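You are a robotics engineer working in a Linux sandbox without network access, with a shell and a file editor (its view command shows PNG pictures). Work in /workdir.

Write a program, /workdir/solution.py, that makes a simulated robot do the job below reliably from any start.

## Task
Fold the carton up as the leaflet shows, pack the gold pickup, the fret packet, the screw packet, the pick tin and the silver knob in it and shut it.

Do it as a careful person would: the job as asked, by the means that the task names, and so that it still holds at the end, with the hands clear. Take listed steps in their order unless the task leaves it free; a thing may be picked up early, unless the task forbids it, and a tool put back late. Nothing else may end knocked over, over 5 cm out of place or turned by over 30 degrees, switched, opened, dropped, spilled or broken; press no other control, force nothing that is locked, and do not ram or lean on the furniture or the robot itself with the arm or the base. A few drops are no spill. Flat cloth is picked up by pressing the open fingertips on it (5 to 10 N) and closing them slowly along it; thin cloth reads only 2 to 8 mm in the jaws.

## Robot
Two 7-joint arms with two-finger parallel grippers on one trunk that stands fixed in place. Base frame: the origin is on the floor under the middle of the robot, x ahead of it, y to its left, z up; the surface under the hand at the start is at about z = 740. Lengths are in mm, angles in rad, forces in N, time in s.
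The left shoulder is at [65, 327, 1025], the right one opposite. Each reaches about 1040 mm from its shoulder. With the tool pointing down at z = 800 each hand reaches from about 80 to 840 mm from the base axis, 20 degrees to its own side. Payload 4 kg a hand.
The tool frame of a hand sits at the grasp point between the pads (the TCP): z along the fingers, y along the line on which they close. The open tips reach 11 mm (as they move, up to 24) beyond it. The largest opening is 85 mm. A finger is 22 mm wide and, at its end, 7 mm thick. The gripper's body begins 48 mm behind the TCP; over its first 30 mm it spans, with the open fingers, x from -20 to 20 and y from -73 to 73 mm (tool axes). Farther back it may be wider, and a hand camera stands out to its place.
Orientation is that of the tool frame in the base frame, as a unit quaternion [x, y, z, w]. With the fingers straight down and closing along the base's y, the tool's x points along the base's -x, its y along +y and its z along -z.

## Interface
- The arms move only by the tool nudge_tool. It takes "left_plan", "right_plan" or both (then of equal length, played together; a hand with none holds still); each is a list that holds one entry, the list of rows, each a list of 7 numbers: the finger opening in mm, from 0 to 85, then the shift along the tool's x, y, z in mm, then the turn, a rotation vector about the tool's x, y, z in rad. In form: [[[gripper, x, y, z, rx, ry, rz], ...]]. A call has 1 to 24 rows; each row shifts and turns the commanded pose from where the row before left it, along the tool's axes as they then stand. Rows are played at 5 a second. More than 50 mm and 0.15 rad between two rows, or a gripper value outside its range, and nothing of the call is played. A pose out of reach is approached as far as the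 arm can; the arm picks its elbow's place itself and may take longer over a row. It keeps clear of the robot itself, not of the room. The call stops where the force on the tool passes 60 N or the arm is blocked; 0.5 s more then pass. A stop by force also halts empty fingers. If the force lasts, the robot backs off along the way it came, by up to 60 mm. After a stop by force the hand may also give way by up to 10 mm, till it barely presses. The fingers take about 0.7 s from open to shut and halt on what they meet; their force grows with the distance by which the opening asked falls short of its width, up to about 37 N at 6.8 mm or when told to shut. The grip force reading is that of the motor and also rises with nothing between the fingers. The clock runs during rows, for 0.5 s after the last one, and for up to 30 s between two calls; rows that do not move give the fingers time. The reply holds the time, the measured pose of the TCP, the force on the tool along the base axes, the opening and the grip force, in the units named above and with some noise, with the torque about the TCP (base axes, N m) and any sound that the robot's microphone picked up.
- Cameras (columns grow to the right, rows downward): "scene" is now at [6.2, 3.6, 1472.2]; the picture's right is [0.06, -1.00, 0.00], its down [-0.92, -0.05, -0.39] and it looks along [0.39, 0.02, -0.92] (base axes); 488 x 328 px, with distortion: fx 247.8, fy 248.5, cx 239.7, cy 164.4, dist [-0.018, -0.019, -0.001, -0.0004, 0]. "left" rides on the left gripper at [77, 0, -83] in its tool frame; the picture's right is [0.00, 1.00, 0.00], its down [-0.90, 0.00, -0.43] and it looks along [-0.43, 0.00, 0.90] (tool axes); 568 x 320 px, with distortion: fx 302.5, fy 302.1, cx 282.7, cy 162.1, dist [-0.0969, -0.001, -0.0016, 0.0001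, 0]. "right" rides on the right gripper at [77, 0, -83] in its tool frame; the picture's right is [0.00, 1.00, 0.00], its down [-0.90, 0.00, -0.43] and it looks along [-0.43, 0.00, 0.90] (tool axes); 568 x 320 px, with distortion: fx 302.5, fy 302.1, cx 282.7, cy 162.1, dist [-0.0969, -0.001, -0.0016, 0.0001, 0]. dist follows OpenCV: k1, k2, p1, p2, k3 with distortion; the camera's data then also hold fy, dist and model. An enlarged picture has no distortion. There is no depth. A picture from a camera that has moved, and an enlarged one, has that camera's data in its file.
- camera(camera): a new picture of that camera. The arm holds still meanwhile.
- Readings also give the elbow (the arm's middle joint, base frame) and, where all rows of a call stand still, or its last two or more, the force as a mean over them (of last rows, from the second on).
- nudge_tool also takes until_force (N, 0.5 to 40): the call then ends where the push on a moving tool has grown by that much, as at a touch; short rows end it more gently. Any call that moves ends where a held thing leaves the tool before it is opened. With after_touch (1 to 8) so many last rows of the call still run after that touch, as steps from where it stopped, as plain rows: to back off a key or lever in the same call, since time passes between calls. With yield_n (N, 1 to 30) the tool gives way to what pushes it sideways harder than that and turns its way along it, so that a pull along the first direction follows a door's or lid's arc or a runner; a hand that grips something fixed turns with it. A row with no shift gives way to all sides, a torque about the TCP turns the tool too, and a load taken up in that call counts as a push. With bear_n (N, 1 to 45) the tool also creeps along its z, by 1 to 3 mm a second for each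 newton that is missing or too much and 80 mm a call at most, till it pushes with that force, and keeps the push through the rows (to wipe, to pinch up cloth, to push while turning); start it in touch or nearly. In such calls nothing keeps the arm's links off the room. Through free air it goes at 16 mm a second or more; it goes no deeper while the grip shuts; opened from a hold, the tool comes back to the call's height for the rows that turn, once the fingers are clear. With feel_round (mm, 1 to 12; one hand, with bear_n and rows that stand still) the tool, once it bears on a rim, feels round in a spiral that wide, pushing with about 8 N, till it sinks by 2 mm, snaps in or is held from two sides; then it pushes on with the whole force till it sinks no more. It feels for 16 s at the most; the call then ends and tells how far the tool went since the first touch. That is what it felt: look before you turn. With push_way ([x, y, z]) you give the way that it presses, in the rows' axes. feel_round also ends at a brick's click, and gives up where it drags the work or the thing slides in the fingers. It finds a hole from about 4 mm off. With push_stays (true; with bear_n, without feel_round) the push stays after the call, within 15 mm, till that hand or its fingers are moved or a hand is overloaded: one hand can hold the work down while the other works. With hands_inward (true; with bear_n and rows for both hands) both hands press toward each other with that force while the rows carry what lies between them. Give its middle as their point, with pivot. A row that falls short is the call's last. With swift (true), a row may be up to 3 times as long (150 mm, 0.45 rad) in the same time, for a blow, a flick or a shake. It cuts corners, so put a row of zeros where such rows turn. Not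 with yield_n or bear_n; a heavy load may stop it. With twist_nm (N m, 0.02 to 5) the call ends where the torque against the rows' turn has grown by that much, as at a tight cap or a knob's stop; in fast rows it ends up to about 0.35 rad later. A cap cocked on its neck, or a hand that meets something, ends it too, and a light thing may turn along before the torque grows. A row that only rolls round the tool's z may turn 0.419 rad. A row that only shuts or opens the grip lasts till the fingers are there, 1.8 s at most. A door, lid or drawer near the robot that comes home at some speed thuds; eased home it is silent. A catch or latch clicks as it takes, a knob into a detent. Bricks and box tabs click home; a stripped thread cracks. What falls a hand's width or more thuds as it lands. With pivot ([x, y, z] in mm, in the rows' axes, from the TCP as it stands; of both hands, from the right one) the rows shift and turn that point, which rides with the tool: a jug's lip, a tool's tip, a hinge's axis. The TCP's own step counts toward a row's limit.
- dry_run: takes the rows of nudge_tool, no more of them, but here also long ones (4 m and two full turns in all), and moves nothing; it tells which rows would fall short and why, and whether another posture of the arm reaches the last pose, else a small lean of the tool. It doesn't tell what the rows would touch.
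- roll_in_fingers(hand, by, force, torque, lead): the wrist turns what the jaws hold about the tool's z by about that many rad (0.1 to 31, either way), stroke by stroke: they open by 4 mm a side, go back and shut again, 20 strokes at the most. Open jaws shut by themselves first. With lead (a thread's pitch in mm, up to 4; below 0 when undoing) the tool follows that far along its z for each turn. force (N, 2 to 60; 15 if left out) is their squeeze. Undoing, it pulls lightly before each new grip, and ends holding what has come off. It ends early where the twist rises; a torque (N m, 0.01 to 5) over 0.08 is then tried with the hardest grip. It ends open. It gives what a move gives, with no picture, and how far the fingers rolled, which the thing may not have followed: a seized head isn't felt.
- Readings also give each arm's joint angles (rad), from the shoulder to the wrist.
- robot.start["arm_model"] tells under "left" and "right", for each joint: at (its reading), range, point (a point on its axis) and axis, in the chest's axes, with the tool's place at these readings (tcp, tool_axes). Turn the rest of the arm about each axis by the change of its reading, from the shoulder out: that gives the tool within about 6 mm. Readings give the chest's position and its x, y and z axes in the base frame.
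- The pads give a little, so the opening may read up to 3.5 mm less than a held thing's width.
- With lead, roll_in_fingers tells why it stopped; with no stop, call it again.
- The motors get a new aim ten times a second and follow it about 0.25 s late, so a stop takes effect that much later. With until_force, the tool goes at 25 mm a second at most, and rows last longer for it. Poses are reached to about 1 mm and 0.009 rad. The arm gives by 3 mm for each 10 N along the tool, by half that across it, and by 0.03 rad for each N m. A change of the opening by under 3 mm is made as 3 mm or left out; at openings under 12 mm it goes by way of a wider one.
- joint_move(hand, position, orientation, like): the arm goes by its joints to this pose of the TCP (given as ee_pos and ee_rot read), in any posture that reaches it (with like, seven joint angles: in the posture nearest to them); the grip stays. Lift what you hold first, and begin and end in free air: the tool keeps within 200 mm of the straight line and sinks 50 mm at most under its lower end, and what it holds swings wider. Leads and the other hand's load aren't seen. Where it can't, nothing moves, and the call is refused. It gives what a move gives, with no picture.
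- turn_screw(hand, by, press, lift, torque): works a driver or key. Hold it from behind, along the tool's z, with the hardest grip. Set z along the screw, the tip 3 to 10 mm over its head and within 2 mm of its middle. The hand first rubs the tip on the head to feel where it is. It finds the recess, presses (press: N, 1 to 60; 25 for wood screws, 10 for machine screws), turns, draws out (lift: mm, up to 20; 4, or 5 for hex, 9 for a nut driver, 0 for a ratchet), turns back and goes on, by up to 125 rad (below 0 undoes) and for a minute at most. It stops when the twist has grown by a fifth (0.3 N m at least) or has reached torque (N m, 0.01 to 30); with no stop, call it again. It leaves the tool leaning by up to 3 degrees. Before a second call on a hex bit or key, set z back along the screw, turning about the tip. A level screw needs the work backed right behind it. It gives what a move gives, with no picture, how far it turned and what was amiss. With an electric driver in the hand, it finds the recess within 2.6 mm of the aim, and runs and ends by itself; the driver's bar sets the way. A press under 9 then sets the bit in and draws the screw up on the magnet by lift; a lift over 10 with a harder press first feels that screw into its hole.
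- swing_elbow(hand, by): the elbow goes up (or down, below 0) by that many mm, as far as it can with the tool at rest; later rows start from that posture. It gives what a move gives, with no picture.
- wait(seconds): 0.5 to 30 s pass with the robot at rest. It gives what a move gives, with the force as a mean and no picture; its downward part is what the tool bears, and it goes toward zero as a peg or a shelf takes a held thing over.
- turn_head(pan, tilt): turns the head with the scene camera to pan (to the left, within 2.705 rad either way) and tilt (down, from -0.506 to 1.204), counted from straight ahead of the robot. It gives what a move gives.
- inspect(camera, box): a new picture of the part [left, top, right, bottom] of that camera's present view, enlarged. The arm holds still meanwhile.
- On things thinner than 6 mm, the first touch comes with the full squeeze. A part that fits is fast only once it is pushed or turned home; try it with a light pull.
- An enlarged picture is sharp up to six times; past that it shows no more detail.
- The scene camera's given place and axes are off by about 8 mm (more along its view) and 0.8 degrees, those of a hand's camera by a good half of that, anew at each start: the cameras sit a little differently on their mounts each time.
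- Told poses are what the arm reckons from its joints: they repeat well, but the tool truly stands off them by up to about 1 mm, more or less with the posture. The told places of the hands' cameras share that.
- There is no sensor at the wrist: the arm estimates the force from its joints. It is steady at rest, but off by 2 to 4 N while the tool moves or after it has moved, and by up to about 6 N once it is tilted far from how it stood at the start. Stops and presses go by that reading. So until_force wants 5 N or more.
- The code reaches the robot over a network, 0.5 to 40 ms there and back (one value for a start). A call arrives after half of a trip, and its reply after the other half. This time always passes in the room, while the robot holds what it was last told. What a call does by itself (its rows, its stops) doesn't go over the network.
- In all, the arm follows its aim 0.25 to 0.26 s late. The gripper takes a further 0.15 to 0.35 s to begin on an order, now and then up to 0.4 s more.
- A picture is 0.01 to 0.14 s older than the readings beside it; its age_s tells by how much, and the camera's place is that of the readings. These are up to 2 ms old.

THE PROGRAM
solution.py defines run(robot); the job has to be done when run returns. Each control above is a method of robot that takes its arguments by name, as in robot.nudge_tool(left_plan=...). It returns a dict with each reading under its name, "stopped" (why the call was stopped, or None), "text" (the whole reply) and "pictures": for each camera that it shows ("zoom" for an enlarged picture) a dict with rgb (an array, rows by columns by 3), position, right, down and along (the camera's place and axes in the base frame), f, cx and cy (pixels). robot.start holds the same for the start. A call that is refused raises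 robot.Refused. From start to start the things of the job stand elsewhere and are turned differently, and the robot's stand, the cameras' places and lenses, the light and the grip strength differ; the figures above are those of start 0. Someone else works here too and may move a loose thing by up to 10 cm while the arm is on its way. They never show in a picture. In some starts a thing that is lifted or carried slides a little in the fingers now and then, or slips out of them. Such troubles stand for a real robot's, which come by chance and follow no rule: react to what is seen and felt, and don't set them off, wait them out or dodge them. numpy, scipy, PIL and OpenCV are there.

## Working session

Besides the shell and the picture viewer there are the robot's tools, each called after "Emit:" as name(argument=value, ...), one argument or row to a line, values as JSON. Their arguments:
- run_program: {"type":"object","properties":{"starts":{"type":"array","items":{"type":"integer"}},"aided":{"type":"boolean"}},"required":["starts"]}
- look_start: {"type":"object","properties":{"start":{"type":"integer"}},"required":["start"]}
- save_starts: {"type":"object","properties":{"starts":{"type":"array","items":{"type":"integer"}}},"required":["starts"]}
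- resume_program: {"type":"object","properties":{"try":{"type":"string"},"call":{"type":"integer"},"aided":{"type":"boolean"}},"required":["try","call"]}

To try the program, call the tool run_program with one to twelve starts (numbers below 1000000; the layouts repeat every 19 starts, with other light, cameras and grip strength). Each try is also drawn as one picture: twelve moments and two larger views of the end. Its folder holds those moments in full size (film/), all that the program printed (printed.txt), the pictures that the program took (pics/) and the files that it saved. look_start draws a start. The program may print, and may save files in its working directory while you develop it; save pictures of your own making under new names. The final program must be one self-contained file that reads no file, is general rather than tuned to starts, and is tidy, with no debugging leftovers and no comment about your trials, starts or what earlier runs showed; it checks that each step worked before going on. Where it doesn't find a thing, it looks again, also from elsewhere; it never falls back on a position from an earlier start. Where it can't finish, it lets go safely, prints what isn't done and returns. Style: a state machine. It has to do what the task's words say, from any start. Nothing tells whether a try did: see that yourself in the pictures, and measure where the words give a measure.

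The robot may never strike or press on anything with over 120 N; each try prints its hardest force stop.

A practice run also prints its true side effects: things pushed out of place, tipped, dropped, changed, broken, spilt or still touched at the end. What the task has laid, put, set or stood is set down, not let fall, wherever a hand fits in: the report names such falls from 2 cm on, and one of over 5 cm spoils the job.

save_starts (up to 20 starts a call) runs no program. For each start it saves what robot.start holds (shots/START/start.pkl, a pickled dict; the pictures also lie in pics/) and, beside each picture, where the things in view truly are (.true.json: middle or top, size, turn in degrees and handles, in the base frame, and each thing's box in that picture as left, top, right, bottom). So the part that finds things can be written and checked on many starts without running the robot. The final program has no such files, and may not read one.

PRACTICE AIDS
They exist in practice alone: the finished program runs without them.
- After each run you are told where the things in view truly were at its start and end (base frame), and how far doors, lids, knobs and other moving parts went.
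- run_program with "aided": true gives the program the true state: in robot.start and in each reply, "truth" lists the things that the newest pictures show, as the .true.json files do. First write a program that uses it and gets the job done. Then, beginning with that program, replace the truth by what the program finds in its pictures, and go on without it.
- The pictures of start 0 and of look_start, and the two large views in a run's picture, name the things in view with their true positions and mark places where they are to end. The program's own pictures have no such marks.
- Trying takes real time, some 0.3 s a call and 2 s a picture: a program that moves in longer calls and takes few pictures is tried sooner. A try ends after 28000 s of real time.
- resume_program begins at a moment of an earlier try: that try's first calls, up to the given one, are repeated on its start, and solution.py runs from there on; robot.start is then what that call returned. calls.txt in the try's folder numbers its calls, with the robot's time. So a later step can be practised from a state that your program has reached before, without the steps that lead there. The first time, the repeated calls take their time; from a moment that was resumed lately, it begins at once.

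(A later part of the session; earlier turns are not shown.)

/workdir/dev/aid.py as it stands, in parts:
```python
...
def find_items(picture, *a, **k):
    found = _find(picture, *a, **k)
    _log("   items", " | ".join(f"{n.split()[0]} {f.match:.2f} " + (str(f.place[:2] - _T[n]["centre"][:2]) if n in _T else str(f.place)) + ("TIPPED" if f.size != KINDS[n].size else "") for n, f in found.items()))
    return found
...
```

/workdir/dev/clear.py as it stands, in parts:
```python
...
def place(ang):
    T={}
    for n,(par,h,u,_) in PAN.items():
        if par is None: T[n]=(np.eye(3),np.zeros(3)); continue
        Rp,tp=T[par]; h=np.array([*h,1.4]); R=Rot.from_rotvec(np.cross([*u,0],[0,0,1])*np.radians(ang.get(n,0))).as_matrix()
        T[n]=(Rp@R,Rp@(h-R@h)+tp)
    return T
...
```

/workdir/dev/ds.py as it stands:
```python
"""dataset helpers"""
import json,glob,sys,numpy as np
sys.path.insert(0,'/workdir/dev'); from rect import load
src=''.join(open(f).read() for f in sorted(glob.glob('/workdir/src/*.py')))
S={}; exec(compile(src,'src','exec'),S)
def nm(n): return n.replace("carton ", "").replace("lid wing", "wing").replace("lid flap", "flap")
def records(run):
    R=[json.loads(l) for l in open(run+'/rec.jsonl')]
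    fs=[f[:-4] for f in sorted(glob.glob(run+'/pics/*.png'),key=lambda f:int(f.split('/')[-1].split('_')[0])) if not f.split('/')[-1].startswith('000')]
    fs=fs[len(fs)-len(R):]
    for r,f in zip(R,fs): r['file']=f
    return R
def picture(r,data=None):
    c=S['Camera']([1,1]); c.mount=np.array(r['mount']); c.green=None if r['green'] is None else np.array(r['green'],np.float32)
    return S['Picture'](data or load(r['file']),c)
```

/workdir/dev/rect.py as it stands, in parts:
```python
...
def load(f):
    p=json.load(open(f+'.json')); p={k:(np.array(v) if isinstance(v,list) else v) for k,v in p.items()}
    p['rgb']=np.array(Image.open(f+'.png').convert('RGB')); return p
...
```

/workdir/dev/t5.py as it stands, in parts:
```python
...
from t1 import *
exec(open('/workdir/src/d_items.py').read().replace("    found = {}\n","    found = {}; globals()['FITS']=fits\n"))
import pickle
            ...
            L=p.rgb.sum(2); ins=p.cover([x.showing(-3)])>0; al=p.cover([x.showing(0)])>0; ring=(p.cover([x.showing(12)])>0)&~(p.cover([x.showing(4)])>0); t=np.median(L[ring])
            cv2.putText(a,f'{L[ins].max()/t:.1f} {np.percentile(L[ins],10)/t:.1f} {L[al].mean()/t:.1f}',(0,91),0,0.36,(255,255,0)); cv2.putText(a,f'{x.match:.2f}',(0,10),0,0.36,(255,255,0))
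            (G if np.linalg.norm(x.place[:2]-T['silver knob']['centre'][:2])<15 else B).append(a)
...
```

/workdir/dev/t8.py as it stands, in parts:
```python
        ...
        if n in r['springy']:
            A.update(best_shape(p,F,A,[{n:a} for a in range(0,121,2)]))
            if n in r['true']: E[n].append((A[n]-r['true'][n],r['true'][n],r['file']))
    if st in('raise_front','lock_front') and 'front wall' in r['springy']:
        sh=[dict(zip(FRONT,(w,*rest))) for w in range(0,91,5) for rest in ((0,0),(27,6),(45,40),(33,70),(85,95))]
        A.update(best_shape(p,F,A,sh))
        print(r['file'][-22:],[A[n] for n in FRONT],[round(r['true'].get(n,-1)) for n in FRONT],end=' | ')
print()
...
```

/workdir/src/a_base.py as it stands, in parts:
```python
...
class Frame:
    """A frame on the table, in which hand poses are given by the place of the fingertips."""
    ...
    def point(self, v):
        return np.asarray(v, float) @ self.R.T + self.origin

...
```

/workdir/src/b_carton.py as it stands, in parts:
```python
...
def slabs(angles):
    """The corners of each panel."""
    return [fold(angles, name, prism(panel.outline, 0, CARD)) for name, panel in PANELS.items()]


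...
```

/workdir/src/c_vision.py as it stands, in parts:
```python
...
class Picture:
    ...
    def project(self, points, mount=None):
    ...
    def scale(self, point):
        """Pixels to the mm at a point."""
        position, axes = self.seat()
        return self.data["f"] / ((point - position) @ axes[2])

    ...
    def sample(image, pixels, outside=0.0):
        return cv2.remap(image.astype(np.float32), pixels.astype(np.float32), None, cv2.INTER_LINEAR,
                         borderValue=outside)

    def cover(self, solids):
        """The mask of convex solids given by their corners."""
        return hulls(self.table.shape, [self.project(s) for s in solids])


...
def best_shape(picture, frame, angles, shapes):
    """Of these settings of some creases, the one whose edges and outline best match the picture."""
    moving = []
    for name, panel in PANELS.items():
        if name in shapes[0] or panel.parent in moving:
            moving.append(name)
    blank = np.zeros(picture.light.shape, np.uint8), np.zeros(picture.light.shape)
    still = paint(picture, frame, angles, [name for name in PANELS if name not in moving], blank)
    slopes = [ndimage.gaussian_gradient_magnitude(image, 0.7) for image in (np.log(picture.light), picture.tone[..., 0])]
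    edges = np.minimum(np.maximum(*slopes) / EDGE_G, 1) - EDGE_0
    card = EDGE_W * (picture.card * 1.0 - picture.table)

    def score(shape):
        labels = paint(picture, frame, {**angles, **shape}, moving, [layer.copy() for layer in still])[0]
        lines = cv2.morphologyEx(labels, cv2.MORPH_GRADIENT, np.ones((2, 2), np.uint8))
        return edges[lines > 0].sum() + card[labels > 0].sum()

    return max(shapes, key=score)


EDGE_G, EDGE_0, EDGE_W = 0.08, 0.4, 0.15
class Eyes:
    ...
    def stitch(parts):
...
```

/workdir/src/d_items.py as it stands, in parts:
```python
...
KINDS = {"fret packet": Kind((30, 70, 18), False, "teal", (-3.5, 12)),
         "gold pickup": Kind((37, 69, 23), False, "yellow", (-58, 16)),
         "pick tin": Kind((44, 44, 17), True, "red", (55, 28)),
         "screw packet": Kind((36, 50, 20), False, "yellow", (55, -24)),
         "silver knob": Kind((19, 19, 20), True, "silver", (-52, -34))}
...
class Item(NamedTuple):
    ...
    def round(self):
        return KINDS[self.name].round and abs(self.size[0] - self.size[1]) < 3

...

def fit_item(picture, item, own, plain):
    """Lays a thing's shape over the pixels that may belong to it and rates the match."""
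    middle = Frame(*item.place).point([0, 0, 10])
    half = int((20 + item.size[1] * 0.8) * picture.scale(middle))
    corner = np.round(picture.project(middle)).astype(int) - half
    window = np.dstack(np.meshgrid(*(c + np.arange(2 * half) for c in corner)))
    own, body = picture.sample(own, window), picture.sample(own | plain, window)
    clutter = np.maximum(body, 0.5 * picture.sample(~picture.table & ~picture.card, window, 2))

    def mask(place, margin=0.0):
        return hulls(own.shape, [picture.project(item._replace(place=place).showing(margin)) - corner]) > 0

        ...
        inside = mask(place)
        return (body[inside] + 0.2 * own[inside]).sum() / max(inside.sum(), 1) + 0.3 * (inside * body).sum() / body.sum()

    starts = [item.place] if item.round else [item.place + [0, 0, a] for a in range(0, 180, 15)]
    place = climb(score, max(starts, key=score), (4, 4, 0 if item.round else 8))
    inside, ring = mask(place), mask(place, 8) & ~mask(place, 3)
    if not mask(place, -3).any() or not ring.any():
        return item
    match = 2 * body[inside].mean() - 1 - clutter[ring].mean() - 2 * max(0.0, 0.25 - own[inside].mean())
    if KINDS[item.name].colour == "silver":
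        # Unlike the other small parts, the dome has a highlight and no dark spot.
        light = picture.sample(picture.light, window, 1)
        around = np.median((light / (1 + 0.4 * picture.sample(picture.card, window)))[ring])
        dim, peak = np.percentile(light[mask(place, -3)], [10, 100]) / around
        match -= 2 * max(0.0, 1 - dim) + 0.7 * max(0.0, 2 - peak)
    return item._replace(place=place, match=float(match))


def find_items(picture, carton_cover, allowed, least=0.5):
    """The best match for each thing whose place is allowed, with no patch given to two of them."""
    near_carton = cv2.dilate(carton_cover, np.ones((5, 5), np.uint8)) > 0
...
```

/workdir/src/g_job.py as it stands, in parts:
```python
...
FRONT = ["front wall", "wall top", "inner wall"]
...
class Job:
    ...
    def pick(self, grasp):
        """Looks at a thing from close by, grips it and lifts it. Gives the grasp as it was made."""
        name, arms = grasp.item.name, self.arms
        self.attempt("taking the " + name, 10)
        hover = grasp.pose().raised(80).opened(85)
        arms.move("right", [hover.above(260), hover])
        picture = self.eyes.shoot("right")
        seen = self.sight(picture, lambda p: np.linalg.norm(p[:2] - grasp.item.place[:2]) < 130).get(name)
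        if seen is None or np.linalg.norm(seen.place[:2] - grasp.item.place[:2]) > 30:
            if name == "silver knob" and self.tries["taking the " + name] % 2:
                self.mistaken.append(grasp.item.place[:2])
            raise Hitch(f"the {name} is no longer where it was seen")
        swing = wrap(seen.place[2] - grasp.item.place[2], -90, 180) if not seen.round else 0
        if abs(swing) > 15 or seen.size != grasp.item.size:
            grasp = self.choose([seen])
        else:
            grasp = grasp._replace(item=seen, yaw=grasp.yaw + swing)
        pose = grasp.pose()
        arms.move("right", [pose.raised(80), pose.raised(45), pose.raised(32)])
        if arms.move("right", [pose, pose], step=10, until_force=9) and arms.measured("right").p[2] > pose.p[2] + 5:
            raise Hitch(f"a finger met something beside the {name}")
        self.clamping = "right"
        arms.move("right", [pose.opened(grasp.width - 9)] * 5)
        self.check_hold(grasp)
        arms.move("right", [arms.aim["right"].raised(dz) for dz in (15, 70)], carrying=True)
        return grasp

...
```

View /workdir/tmp/m.png

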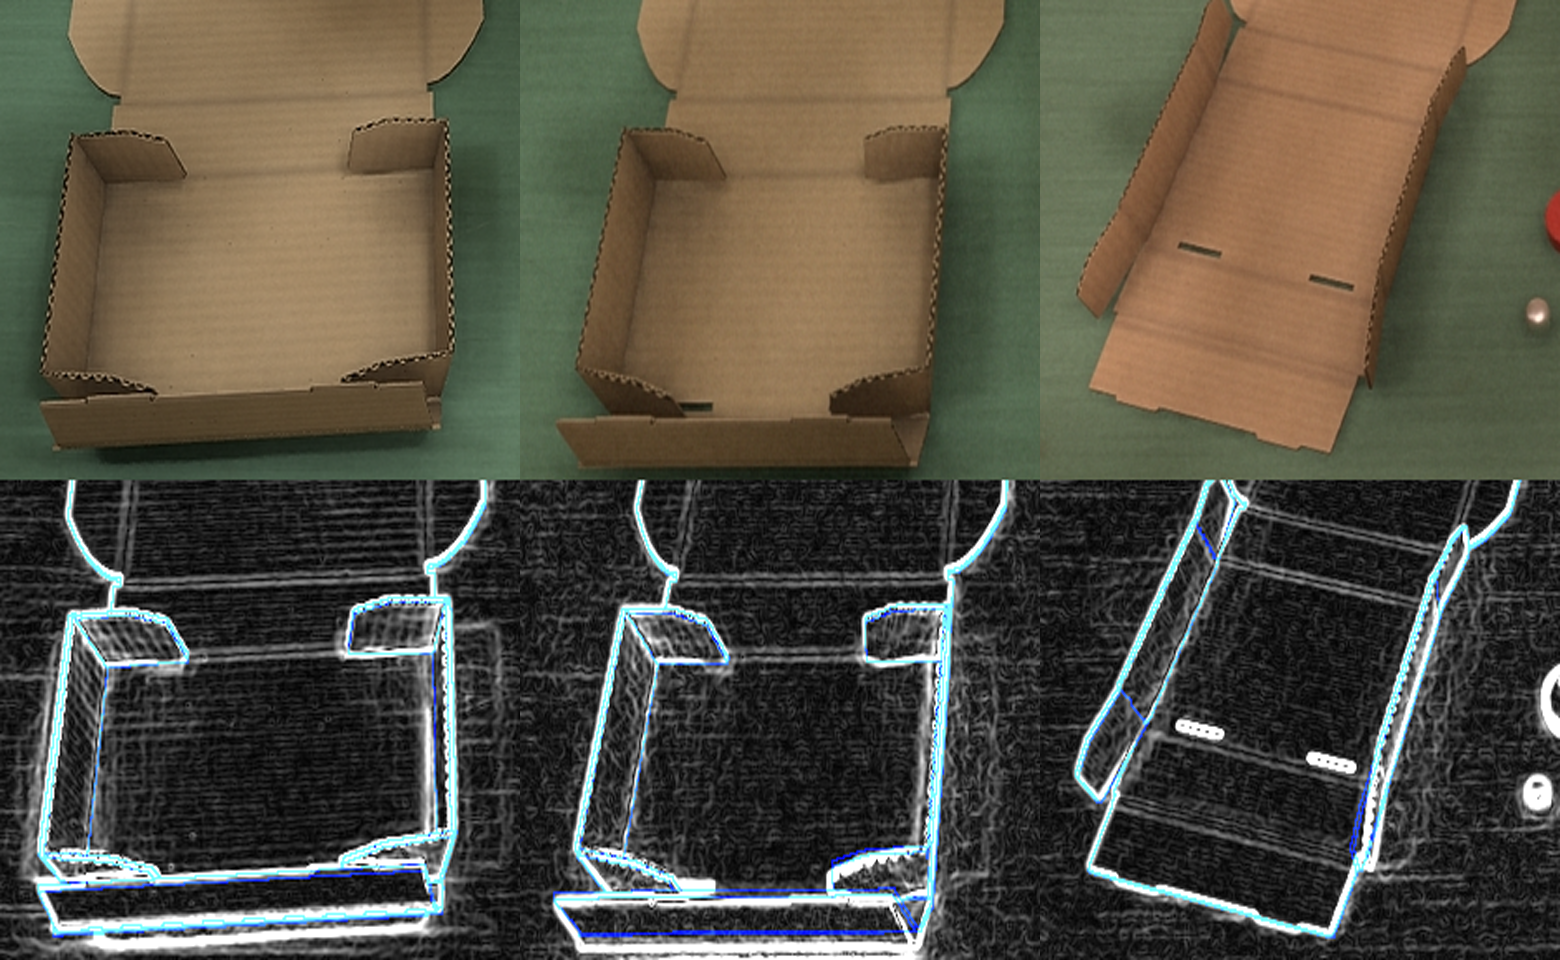

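```bash
cd /workdir; python - <<'E'
p='src/c_vision.py'; s=open(p).read()
s=s.replace('''    slopes = [ndimage.gaussian_gradient_magnitude(image, 0.7) for image in (np.log(picture.light), picture.tone[..., 0])]
    edges = np.minimum(np.maximum(*slopes) / EDGE_G, 1) - EDGE_0
''','''    shading, hue = (ndimage.gaussian_gradient_magnitude(i, 0.7) for i in (np.log(picture.light), picture.tone[..., 0]))
    edges = np.minimum(np.maximum(shading * ~picture.table, hue) / EDGE_G, 1) - EDGE_0
''')
open(p,'w').write(s)
p='dev/t8.py'; s=open(p).read()
s=s.replace("sh=[dict(zip(FRONT,(w,*rest))) for w in range(0,91,5) for rest in ((0,0),(27,6),(45,40),(33,70),(85,95))]","sh=[dict(zip(FRONT,a)) for a in [(0,0,0),(0,20,0),(90,80,100)]+[(w,*rest) for w in range(12,67,3) for rest in ((27,6),(52,45),(33,70))]]")
s=s.replace("""print(r['file'][-22:],[A[n] for n in FRONT],[round(r['true'].get(n,-1)) for n in FRONT],end=' | ')""","""t=r['true']
        if abs(A['front wall']-t.get('front wall',48))>6 or (A['inner wall']>25)!=(t.get('inner wall',0)>25): print(r['file'][-22:],[A[n] for n in FRONT],[round(r['true'].get(n,-1)) for n in FRONT],end=' | ')""")
s=s.replace("range(0,121,2)","[0,15,30,45,55,*range(62,113,2)]")
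open(p,'w').write(s)
E
export OMP_NUM_THREADS=1 OPENBLAS_NUM_THREADS=1
(python dev/t8.py 0.08 0.3 0.15 > tmp/o1; python dev/t8.py 0.05 0.35 0.15 >> tmp/o1) & (python dev/t8.py 0.06 0.25 0.3 > tmp/o2;  python dev/t8.py 0.12 0.2 0.15 >> tmp/o2); wait; cat tmp/o1 tmp/o2
```

```text
8_start9/pics/134_zoom [57, 52, 45] [-1, -1, 41] | 8_start9/pics/148_zoom [54, 52, 45] [47, 56, 41] | 8_start9/pics/162_zoom [63, 33, 70] [-1, -1, 50] | 
left side 56 med -1.0 sd 1.6 [(-10, 80, 'start4/pics/260')]
right side 48 med -0.6 sd 3.8 [(-14, 86, 'start0/pics/084'), (-14, 86, 'start0/pics/085'), (-14, 86, 'start0/pics/093'), (9, 77, 'start4/pics/260')]
left back ear 48 med -1.5 sd 1.2 [(-6, 96, 'start5/pics/135')]
right back ear 50 med -1.3 sd 1.0 []
left front ear 16 med 1.1 sd 0.8 []
right front ear 6 med 1.1 sd 0.7 []
left wing 10 med 0.0 sd 0.7 []
82.86340165138245
8_start9/pics/134_zoom [57, 52, 45] [-1, -1, 41] | 8_start9/pics/148_zoom [54, 52, 45] [47, 56, 41] | 8_start9/pics/162_zoom [63, 33, 70] [-1, -1, 50] | 
left side 56 med -1.2 sd 1.7 [(-10, 80, 'start4/pics/260')]
right side 48 med -0.9 sd 3.6 [(-12, 86, 'start0/pics/084'), (-12, 86, 'start0/pics/085'), (-12, 86, 'start0/pics/093'), (-6, 80, 'start0/pics/113')]
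left back ear 48 med -1.4 sd 1.5 [(-6, 96, 'start5/pics/135')]
right back ear 50 med -1.0 sd 1.3 []
left front ear 16 med 0.8 sd 1.0 []
right front ear 6 med 1.1 sd 0.7 []
left wing 10 med 0.0 sd 0.6 []
81.29031300544739
8_start9/pics/134_zoom [57, 52, 45] [-1, -1, 41] | 8_start9/pics/148_zoom [54, 52, 45] [47, 56, 41] | 8_start9/pics/162_zoom [63, 33, 70] [-1, -1, 50] | 
left side 56 med -0.8 sd 1.7 [(-10, 80, 'start4/pics/260')]
right side 48 med -1.0 sd 3.5 [(-12, 86, 'start0/pics/084'), (-12, 86, 'start0/pics/085'), (-12, 86, 'start0/pics/093'), (-6, 80, 'start0/pics/113')]
left back ear 48 med -1.4 sd 1.3 [(-6, 96, 'start5/pics/135')]
right back ear 50 med -1.0 sd 1.2 []
left front ear 16 med 1.0 sd 0.9 []
right front ear 6 med 1.1 sd 0.7 []
left wing 10 med 0.0 sd 0.6 []
82.12966704368591
8_start9/pics/134_zoom [57, 52, 45] [-1, -1, 41] | 8_start9/pics/148_zoom [54, 52, 45] [47, 56, 41] | 8_start9/pics/162_zoom [63, 33, 70] [-1, -1, 50] | 
left side 56 med -0.5 sd 1.5 [(-10, 80, 'start4/pics/260')]
right side 48 med -0.4 sd 3.8 [(-14, 86, 'start0/pics/084'), (-14, 86, 'start0/pics/085'), (-14, 86, 'start0/pics/093'), (9, 77, 'start4/pics/260')]
left back ear 48 med -1.5 sd 1.4 [(-6, 96, 'start5/pics/135')]
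right back ear 50 med -1.3 sd 1.1 []
left front ear 16 med 1.2 sd 1.1 []
right front ear 6 med 1.1 sd 0.7 []
left wing 10 med 0.0 sd 0.1 []
87.2371416091919
```

```bash
cd /workdir; grep -h moved runs/0{37,38,45}*/log.txt | cut -c1-120 | head -20; cat > dev/t10.py <<'E'
"""collect item pictures (mosaics and hand pictures) with truth"""
from ds import *
import pickle
D=[]
for run in sys.argv[1:]:
    R=records(run); T={}; i=0; nm_=0
    while i<len(R):
        r=R[i]
        def upd(r):
            for t in r['truth'] or []: T[t['name'] if t['name'] in S['KINDS'] else t['name']+str(t.get('centre'))]=t
        if r['kw']['camera']=='right' and r['state'][0]!='calibrate':
            upd(r); D.append(dict(r,files=[r['file']],T=dict(T),kind='hand'))
        elif r['call']=='inspect' and i+4<len(R) and all(q['call']=='inspect' and q['n']==r['n']+k for k,q in enumerate(R[i:i+5])) and r['state'][0] in('place_blank','place_box','pack') and (i+5==len(R) or R[i+5]['call']!='inspect' or R[i+5]['n']>r['n']+5):
            for q in R[i:i+5]: upd(q)
            nm_+=1
            if nm_<=3 or r['state'][0]=='pack' and nm_%2: D.append(dict(R[i+1],files=[q['file'] for q in R[i+1:i+5]],T=dict(T),kind='mosaic'))
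            i+=4
        else: upd(r)
        i+=1
pickle.dump(D,open('/workdir/tmp/items.pkl','wb')); print(len(D),sum(d['kind']=='hand' for d in D))
E
cat > dev/t11.py <<'E'
"""crops of knob candidates"""
from ds import *
import pickle
globals().update(S)
D=pickle.load(open('/workdir/tmp/items.pkl','rb')); C=[]; fit0=S['fit_item']
for r in D:
    data=Eyes.stitch([load(f) for f in r['files']]) if r['kind']=='mosaic' else load(r['files'][0])
    p=picture(r,data); F=Frame(*r['place']); got=[]
    def f(picture,item,*a):
        if item.name!='silver knob': return item
        x=fit0(picture,item,*a); got.append(x); return x
    S['fit_item']=f
    find_items(p,p.cover([F.point(s) for s in slabs(r['angles'])]),lambda q:200<q[0]<1000 and abs(q[1])<560)
    k=r['T'].get('silver knob')
    for x in got:
        true=k is not None and np.linalg.norm(x.place[:2]-k['centre'][:2])<(22 if not any(r['mount']) else 10)
        if true or x.match>0.2:
            c=Frame(*x.place).point([0,0,15]); s=p.scale(c); u=p.project(c)
            g=np.dstack(np.meshgrid(*(v+np.linspace(-22,22,72)*s for v in u))).astype(np.float32)
            im=cv2.remap(data['rgb'],g,None,cv2.INTER_CUBIC); cv2.putText(im,f"{x.match:.2f}",(1,10),0,0.38,(0,255,255) if true else (255,0,0))
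            C.append((true,r['kind'],x.match,im))
C.sort(key=lambda c:(not c[0],c[1],c[2] if c[0] else -c[2]))
t=[c for c in C if c[0]]; f=[c for c in C if not c[0]]; print(len(t),len(f))
ims=[c[3] for c in t[:100]+f[:80]]; ims+=[ims[0]*0]*(-len(ims)%20)
cv2.imwrite('/workdir/tmp/m.png',np.vstack([np.hstack(ims[i:i+20]) for i in range(0,len(ims),20)])[...,::-1])
E
python dev/t10.py runs/037_* runs/038_* runs/045_* && time python dev/t11.py
```

```text
   moved gold pickup [333.0, 66.0, 751.0] -> [293.0, -5.0, 751.0] tilt 0
   moved gold pickup [293.0, -5.0, 751.0] -> [406.0, 273.0, 754.0] tilt 0
   moved silver knob [494.0, -22.0, 750.0] -> [357.0, 266.0, 753.0] tilt 0
   moved pick tin [386.0, -67.0, 748.0] -> [422.0, 161.0, 751.0] tilt 0
   moved screw packet [511.0, -142.0, 750.0] -> [368.0, 159.0, 753.0] tilt 0
   moved fret packet [429.0, 9.0, 749.0] -> [408.0, 219.0, 752.0] tilt 0grep: runs/037*/log.txt: No such file or directory
Traceback (most recent call last):
  File "/workdir/dev/t10.py", line 6, in <module>
    R=records(run); T={}; i=0; nm_=0
  File "/workdir/dev/ds.py", line 8, in records
    R=[json.loads(l) for l in open(run+'/rec.jsonl')]
                              ~~~~^^^^^^^^^^^^^^^^^^
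FileNotFoundError: [Errno 2] No such file or directory: 'runs/037_start19/rec.jsonl'
```

View /workdir/tmp/m.png

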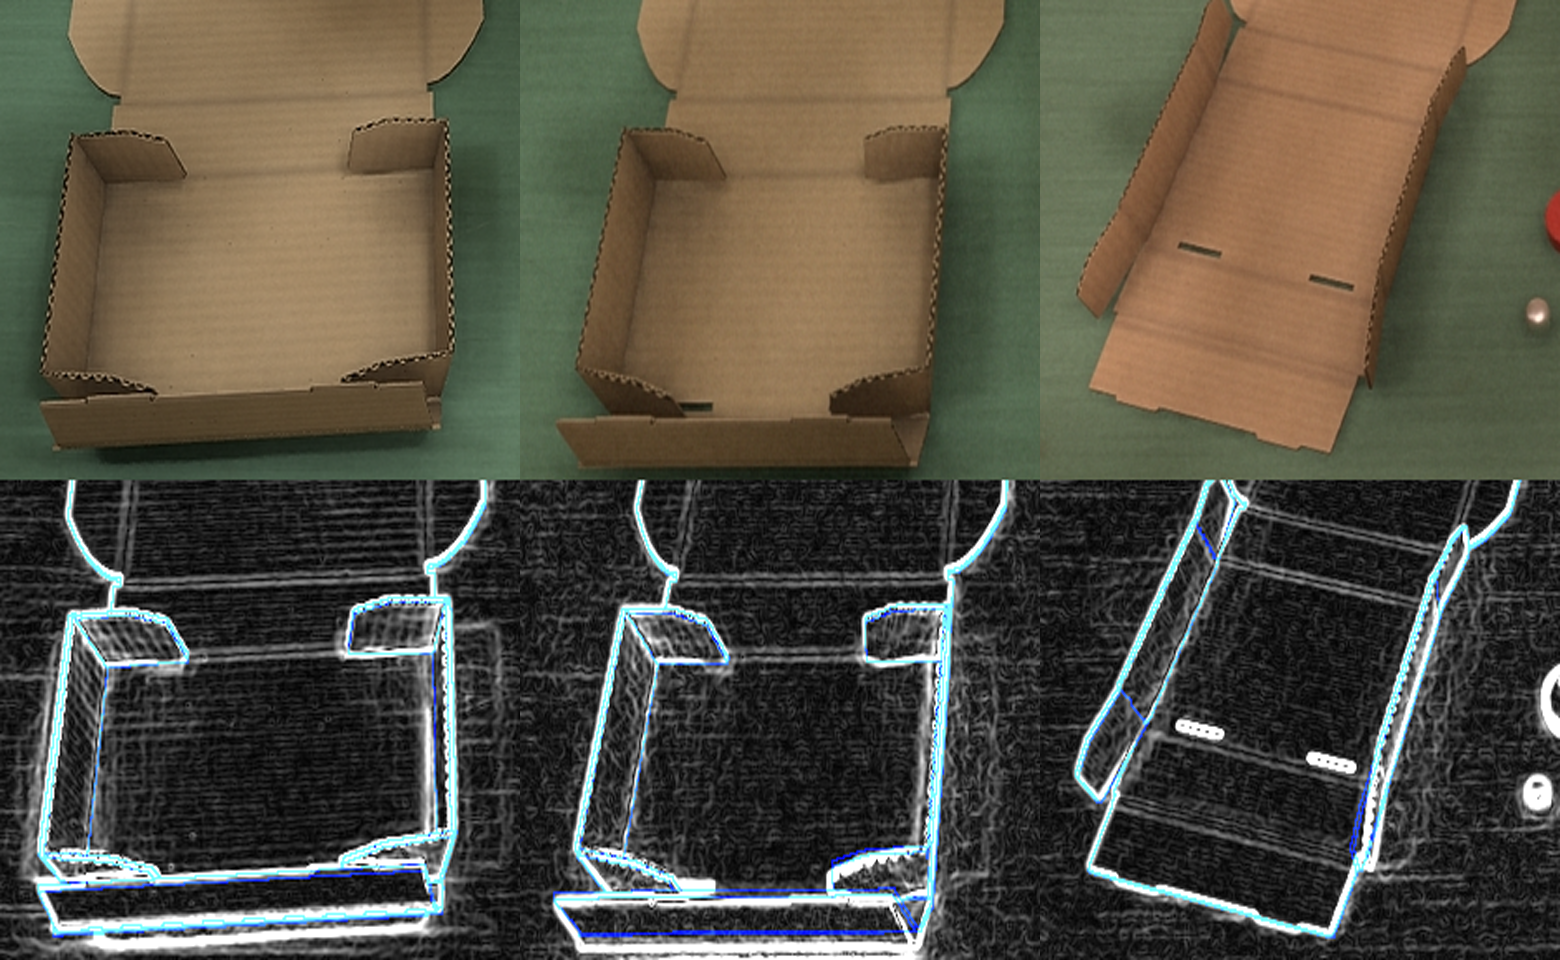

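```bash
cd /workdir; python dev/t10.py runs/038_* runs/045_* && time python dev/t11.py
```

```text
63 30
48 87
real	0m26.898s
user	0m27.083s
sys	0m0.773s
```

View /workdir/tmp/m.png

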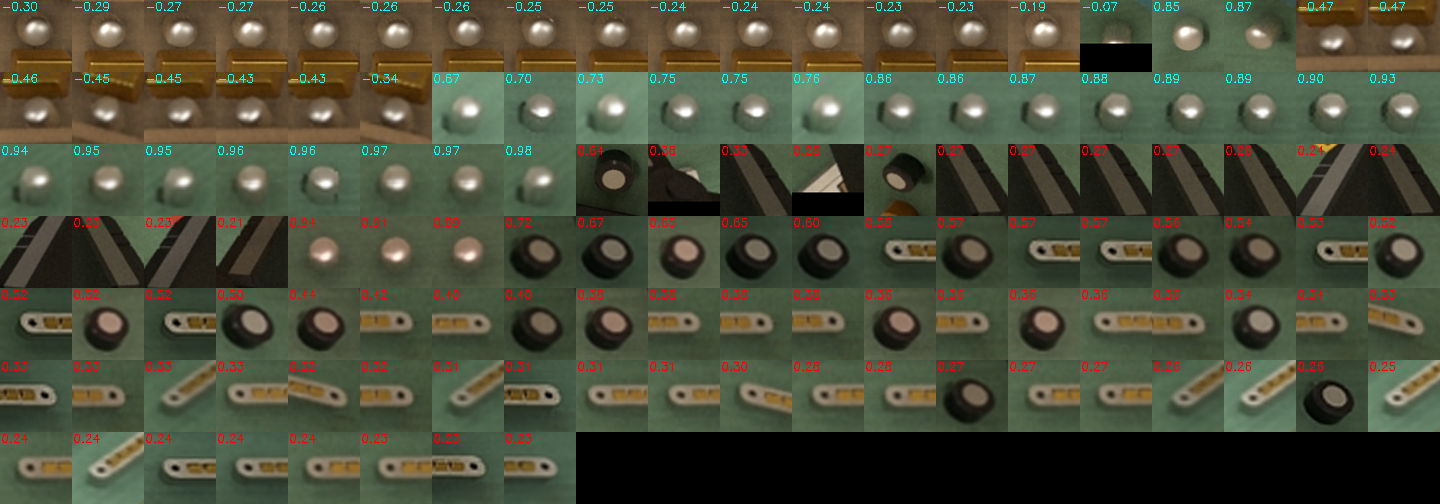

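```bash
cd /workdir; python - <<'E'
p='src/d_items.py'; s=open(p).read()
a=s.index("    match = 2 * body[inside].mean()"); b=s.index("    return item._replace(place=place, match=float(match))")
s=s[:a]+'''    if KINDS[item.name].colour == "silver":
        # Unlike the other small parts, the dome has a highlight and no dark skirt or hole.
        light = picture.sample(picture.light, window, 1)
        light /= np.median((light / (1 + 0.3 * picture.sample(picture.card, window)))[ring])
        peak, dark = light[inside].max(), (light[mask(place, 2)] < 0.55).mean()
        FEAT[:] = peak, peak / np.median(light[mask(place, -2)]), dark, clutter[ring].mean(), body[inside].mean(), own[inside].mean()
        match = (min(1.0, 0.7 + body[inside].mean() / 3) - clutter[ring].mean() - 3 * dark - max(0.0, 2 - peak)
                 - 2 * max(0.0, 1.35 - peak / np.median(light[mask(place, -2)])))
    else:
        match = 2 * body[inside].mean() - 1 - clutter[ring].mean() - 2 * max(0.0, 0.25 - own[inside].mean())
'''+s[b:]
s=s.replace("def fit_item(","FEAT = []\n\n\ndef fit_item(")
open(p,'w').write(s)
p='dev/t11.py'; s=open(p).read()
s=s.replace("got.append(x); return x","got.append((x,list(S['FEAT']))); return x").replace("for x in got:","for x,ft in got:").replace("C.append((true,r['kind'],x.match,im))","C.append((true,r['kind'],x.match,im,ft))").replace("(22 if not","(30 if not").replace("x.match>0.2","x.match>0")
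s+='''
np.set_printoptions(precision=2,suppress=True,linewidth=200)
for nme,g in (('true',t),('false',f)):
    print(nme); print(np.percentile([[c[2],*c[4]] for c in g],[0,5,25,50,75,95,100],axis=0))
'''
open(p,'w').write(s)
E
python dev/t11.py
```

```text
51 186
true
[[-0.03  2.06  1.52  0.    0.    0.37  0.34]
 [ 0.61  2.32  1.63  0.    0.    0.38  0.35]
 [ 0.7   2.75  1.77  0.    0.    0.45  0.42]
 [ 0.95  3.11  1.87  0.    0.03  0.85  0.82]
 [ 0.99  4.13  2.04  0.    0.15  0.95  0.91]
 [ 1.    4.38  2.13  0.02  0.21  0.99  0.98]
 [ 1.    4.46  2.65  0.2   0.34  1.    0.99]]
false
[[  0.     1.49   1.05   0.     0.     0.49   0.08]
 [  0.05   1.56   1.17   0.     0.     0.61   0.15]
 [  0.13   1.67   1.23   0.     0.     0.73   0.21]
 [  0.28   1.96   1.43   0.     0.19   0.81   0.52]
 [  0.54   2.3    1.78   0.     0.58   0.87   0.62]
 [  0.91   3.8    3.78   0.01   0.87   1.     0.7 ]
 [  0.92 357.42   5.34   0.1    0.99   1.     0.73]]
```

View /workdir/tmp/m.png

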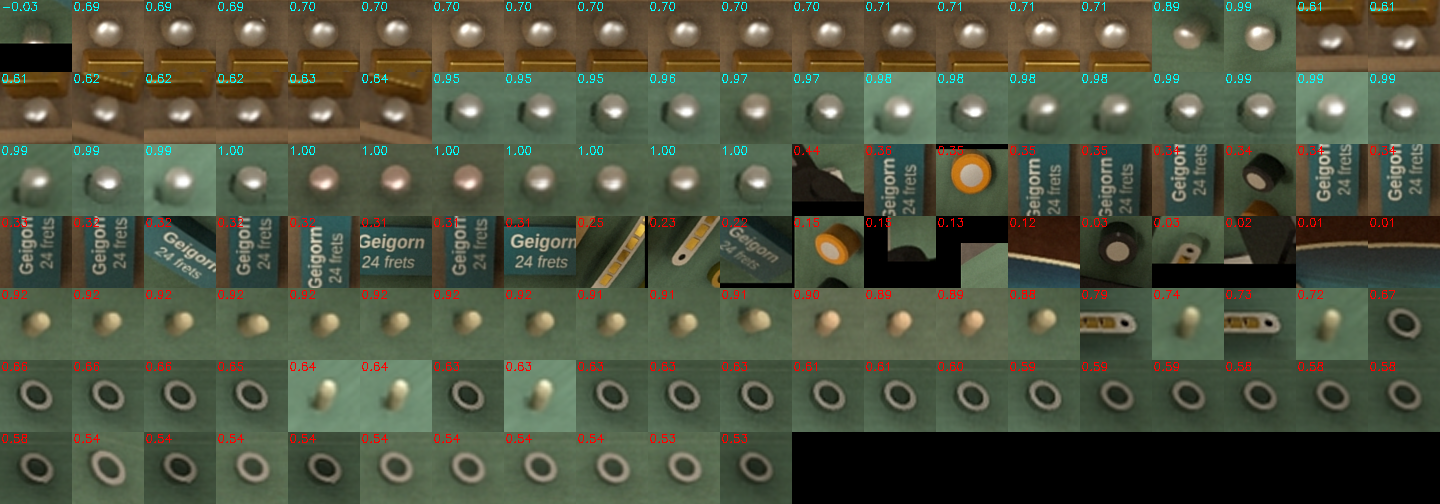

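```bash
cd /workdir; python - <<'E'
p='src/d_items.py'; s=open(p).read()
a=s.index('    if KINDS[item.name].colour == "silver":\n        # Unlike'); b=s.index("    return item._replace(place=place, match=float(match))")
s=s[:a]+'''    match = 2 * body[inside].mean() - 1 - clutter[ring].mean() - 2 * max(0.0, 0.25 - own[inside].mean())
    if KINDS[item.name].colour == "silver":
        # Unlike the other small parts, the dome has a highlight, no hole and no dark skirt. In the box it mirrors card.
        light, card = picture.sample(picture.light, window, 1), picture.sample(picture.card, window)
        light /= np.median((light / (1 + 0.4 * card))[ring])
        dim, middling, peak = np.percentile(light[mask(place, -3)], [10, 50, 100])
        match += 2 * (card * (1 - body))[inside].mean() * card[ring].mean() ** 0.5
        match -= 2 * max(0.0, 1 - dim) + 0.7 * max(0.0, 2.2 - peak) + 2 * max(0.0, 1.35 - peak / middling)
        match -= 3 * (light[mask(place, 3)] < 0.55).mean()
        FEAT[:] = dim, peak, peak / middling, (light[mask(place, 3)] < 0.55).mean(), clutter[ring].mean(), body[inside].mean(), own[inside].mean()
'''+s[b:]
open(p,'w').write(s)
E
python dev/t11.py
```

```text
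51 14
true
[[-0.74  1.16  2.06  1.42  0.    0.    0.37  0.34]
 [ 0.36  1.2   2.32  1.52  0.    0.    0.38  0.35]
 [ 0.59  1.35  2.75  1.7   0.    0.    0.45  0.42]
 [ 0.69  1.55  3.11  1.78  0.    0.03  0.85  0.82]
 [ 0.88  1.7   4.35  1.97  0.    0.15  0.95  0.91]
 [ 0.96  1.85  4.64  2.09  0.02  0.21  0.99  0.98]
 [ 0.98  2.    4.74  2.6   0.22  0.34  1.    0.99]]
false
[[0.   0.97 1.91 1.04 0.   0.14 0.77 0.16]
 [0.   0.97 2.08 1.11 0.   0.16 0.83 0.18]
 [0.02 1.   2.19 1.15 0.   0.19 0.86 0.22]
 [0.08 1.19 2.66 1.22 0.   0.28 0.93 0.55]
 [0.15 1.22 3.48 3.32 0.   0.81 1.   0.64]
 [0.24 1.44 4.75 4.03 0.   0.87 1.   0.66]
 [0.38 1.74 6.71 4.92 0.   0.87 1.   0.66]]
```

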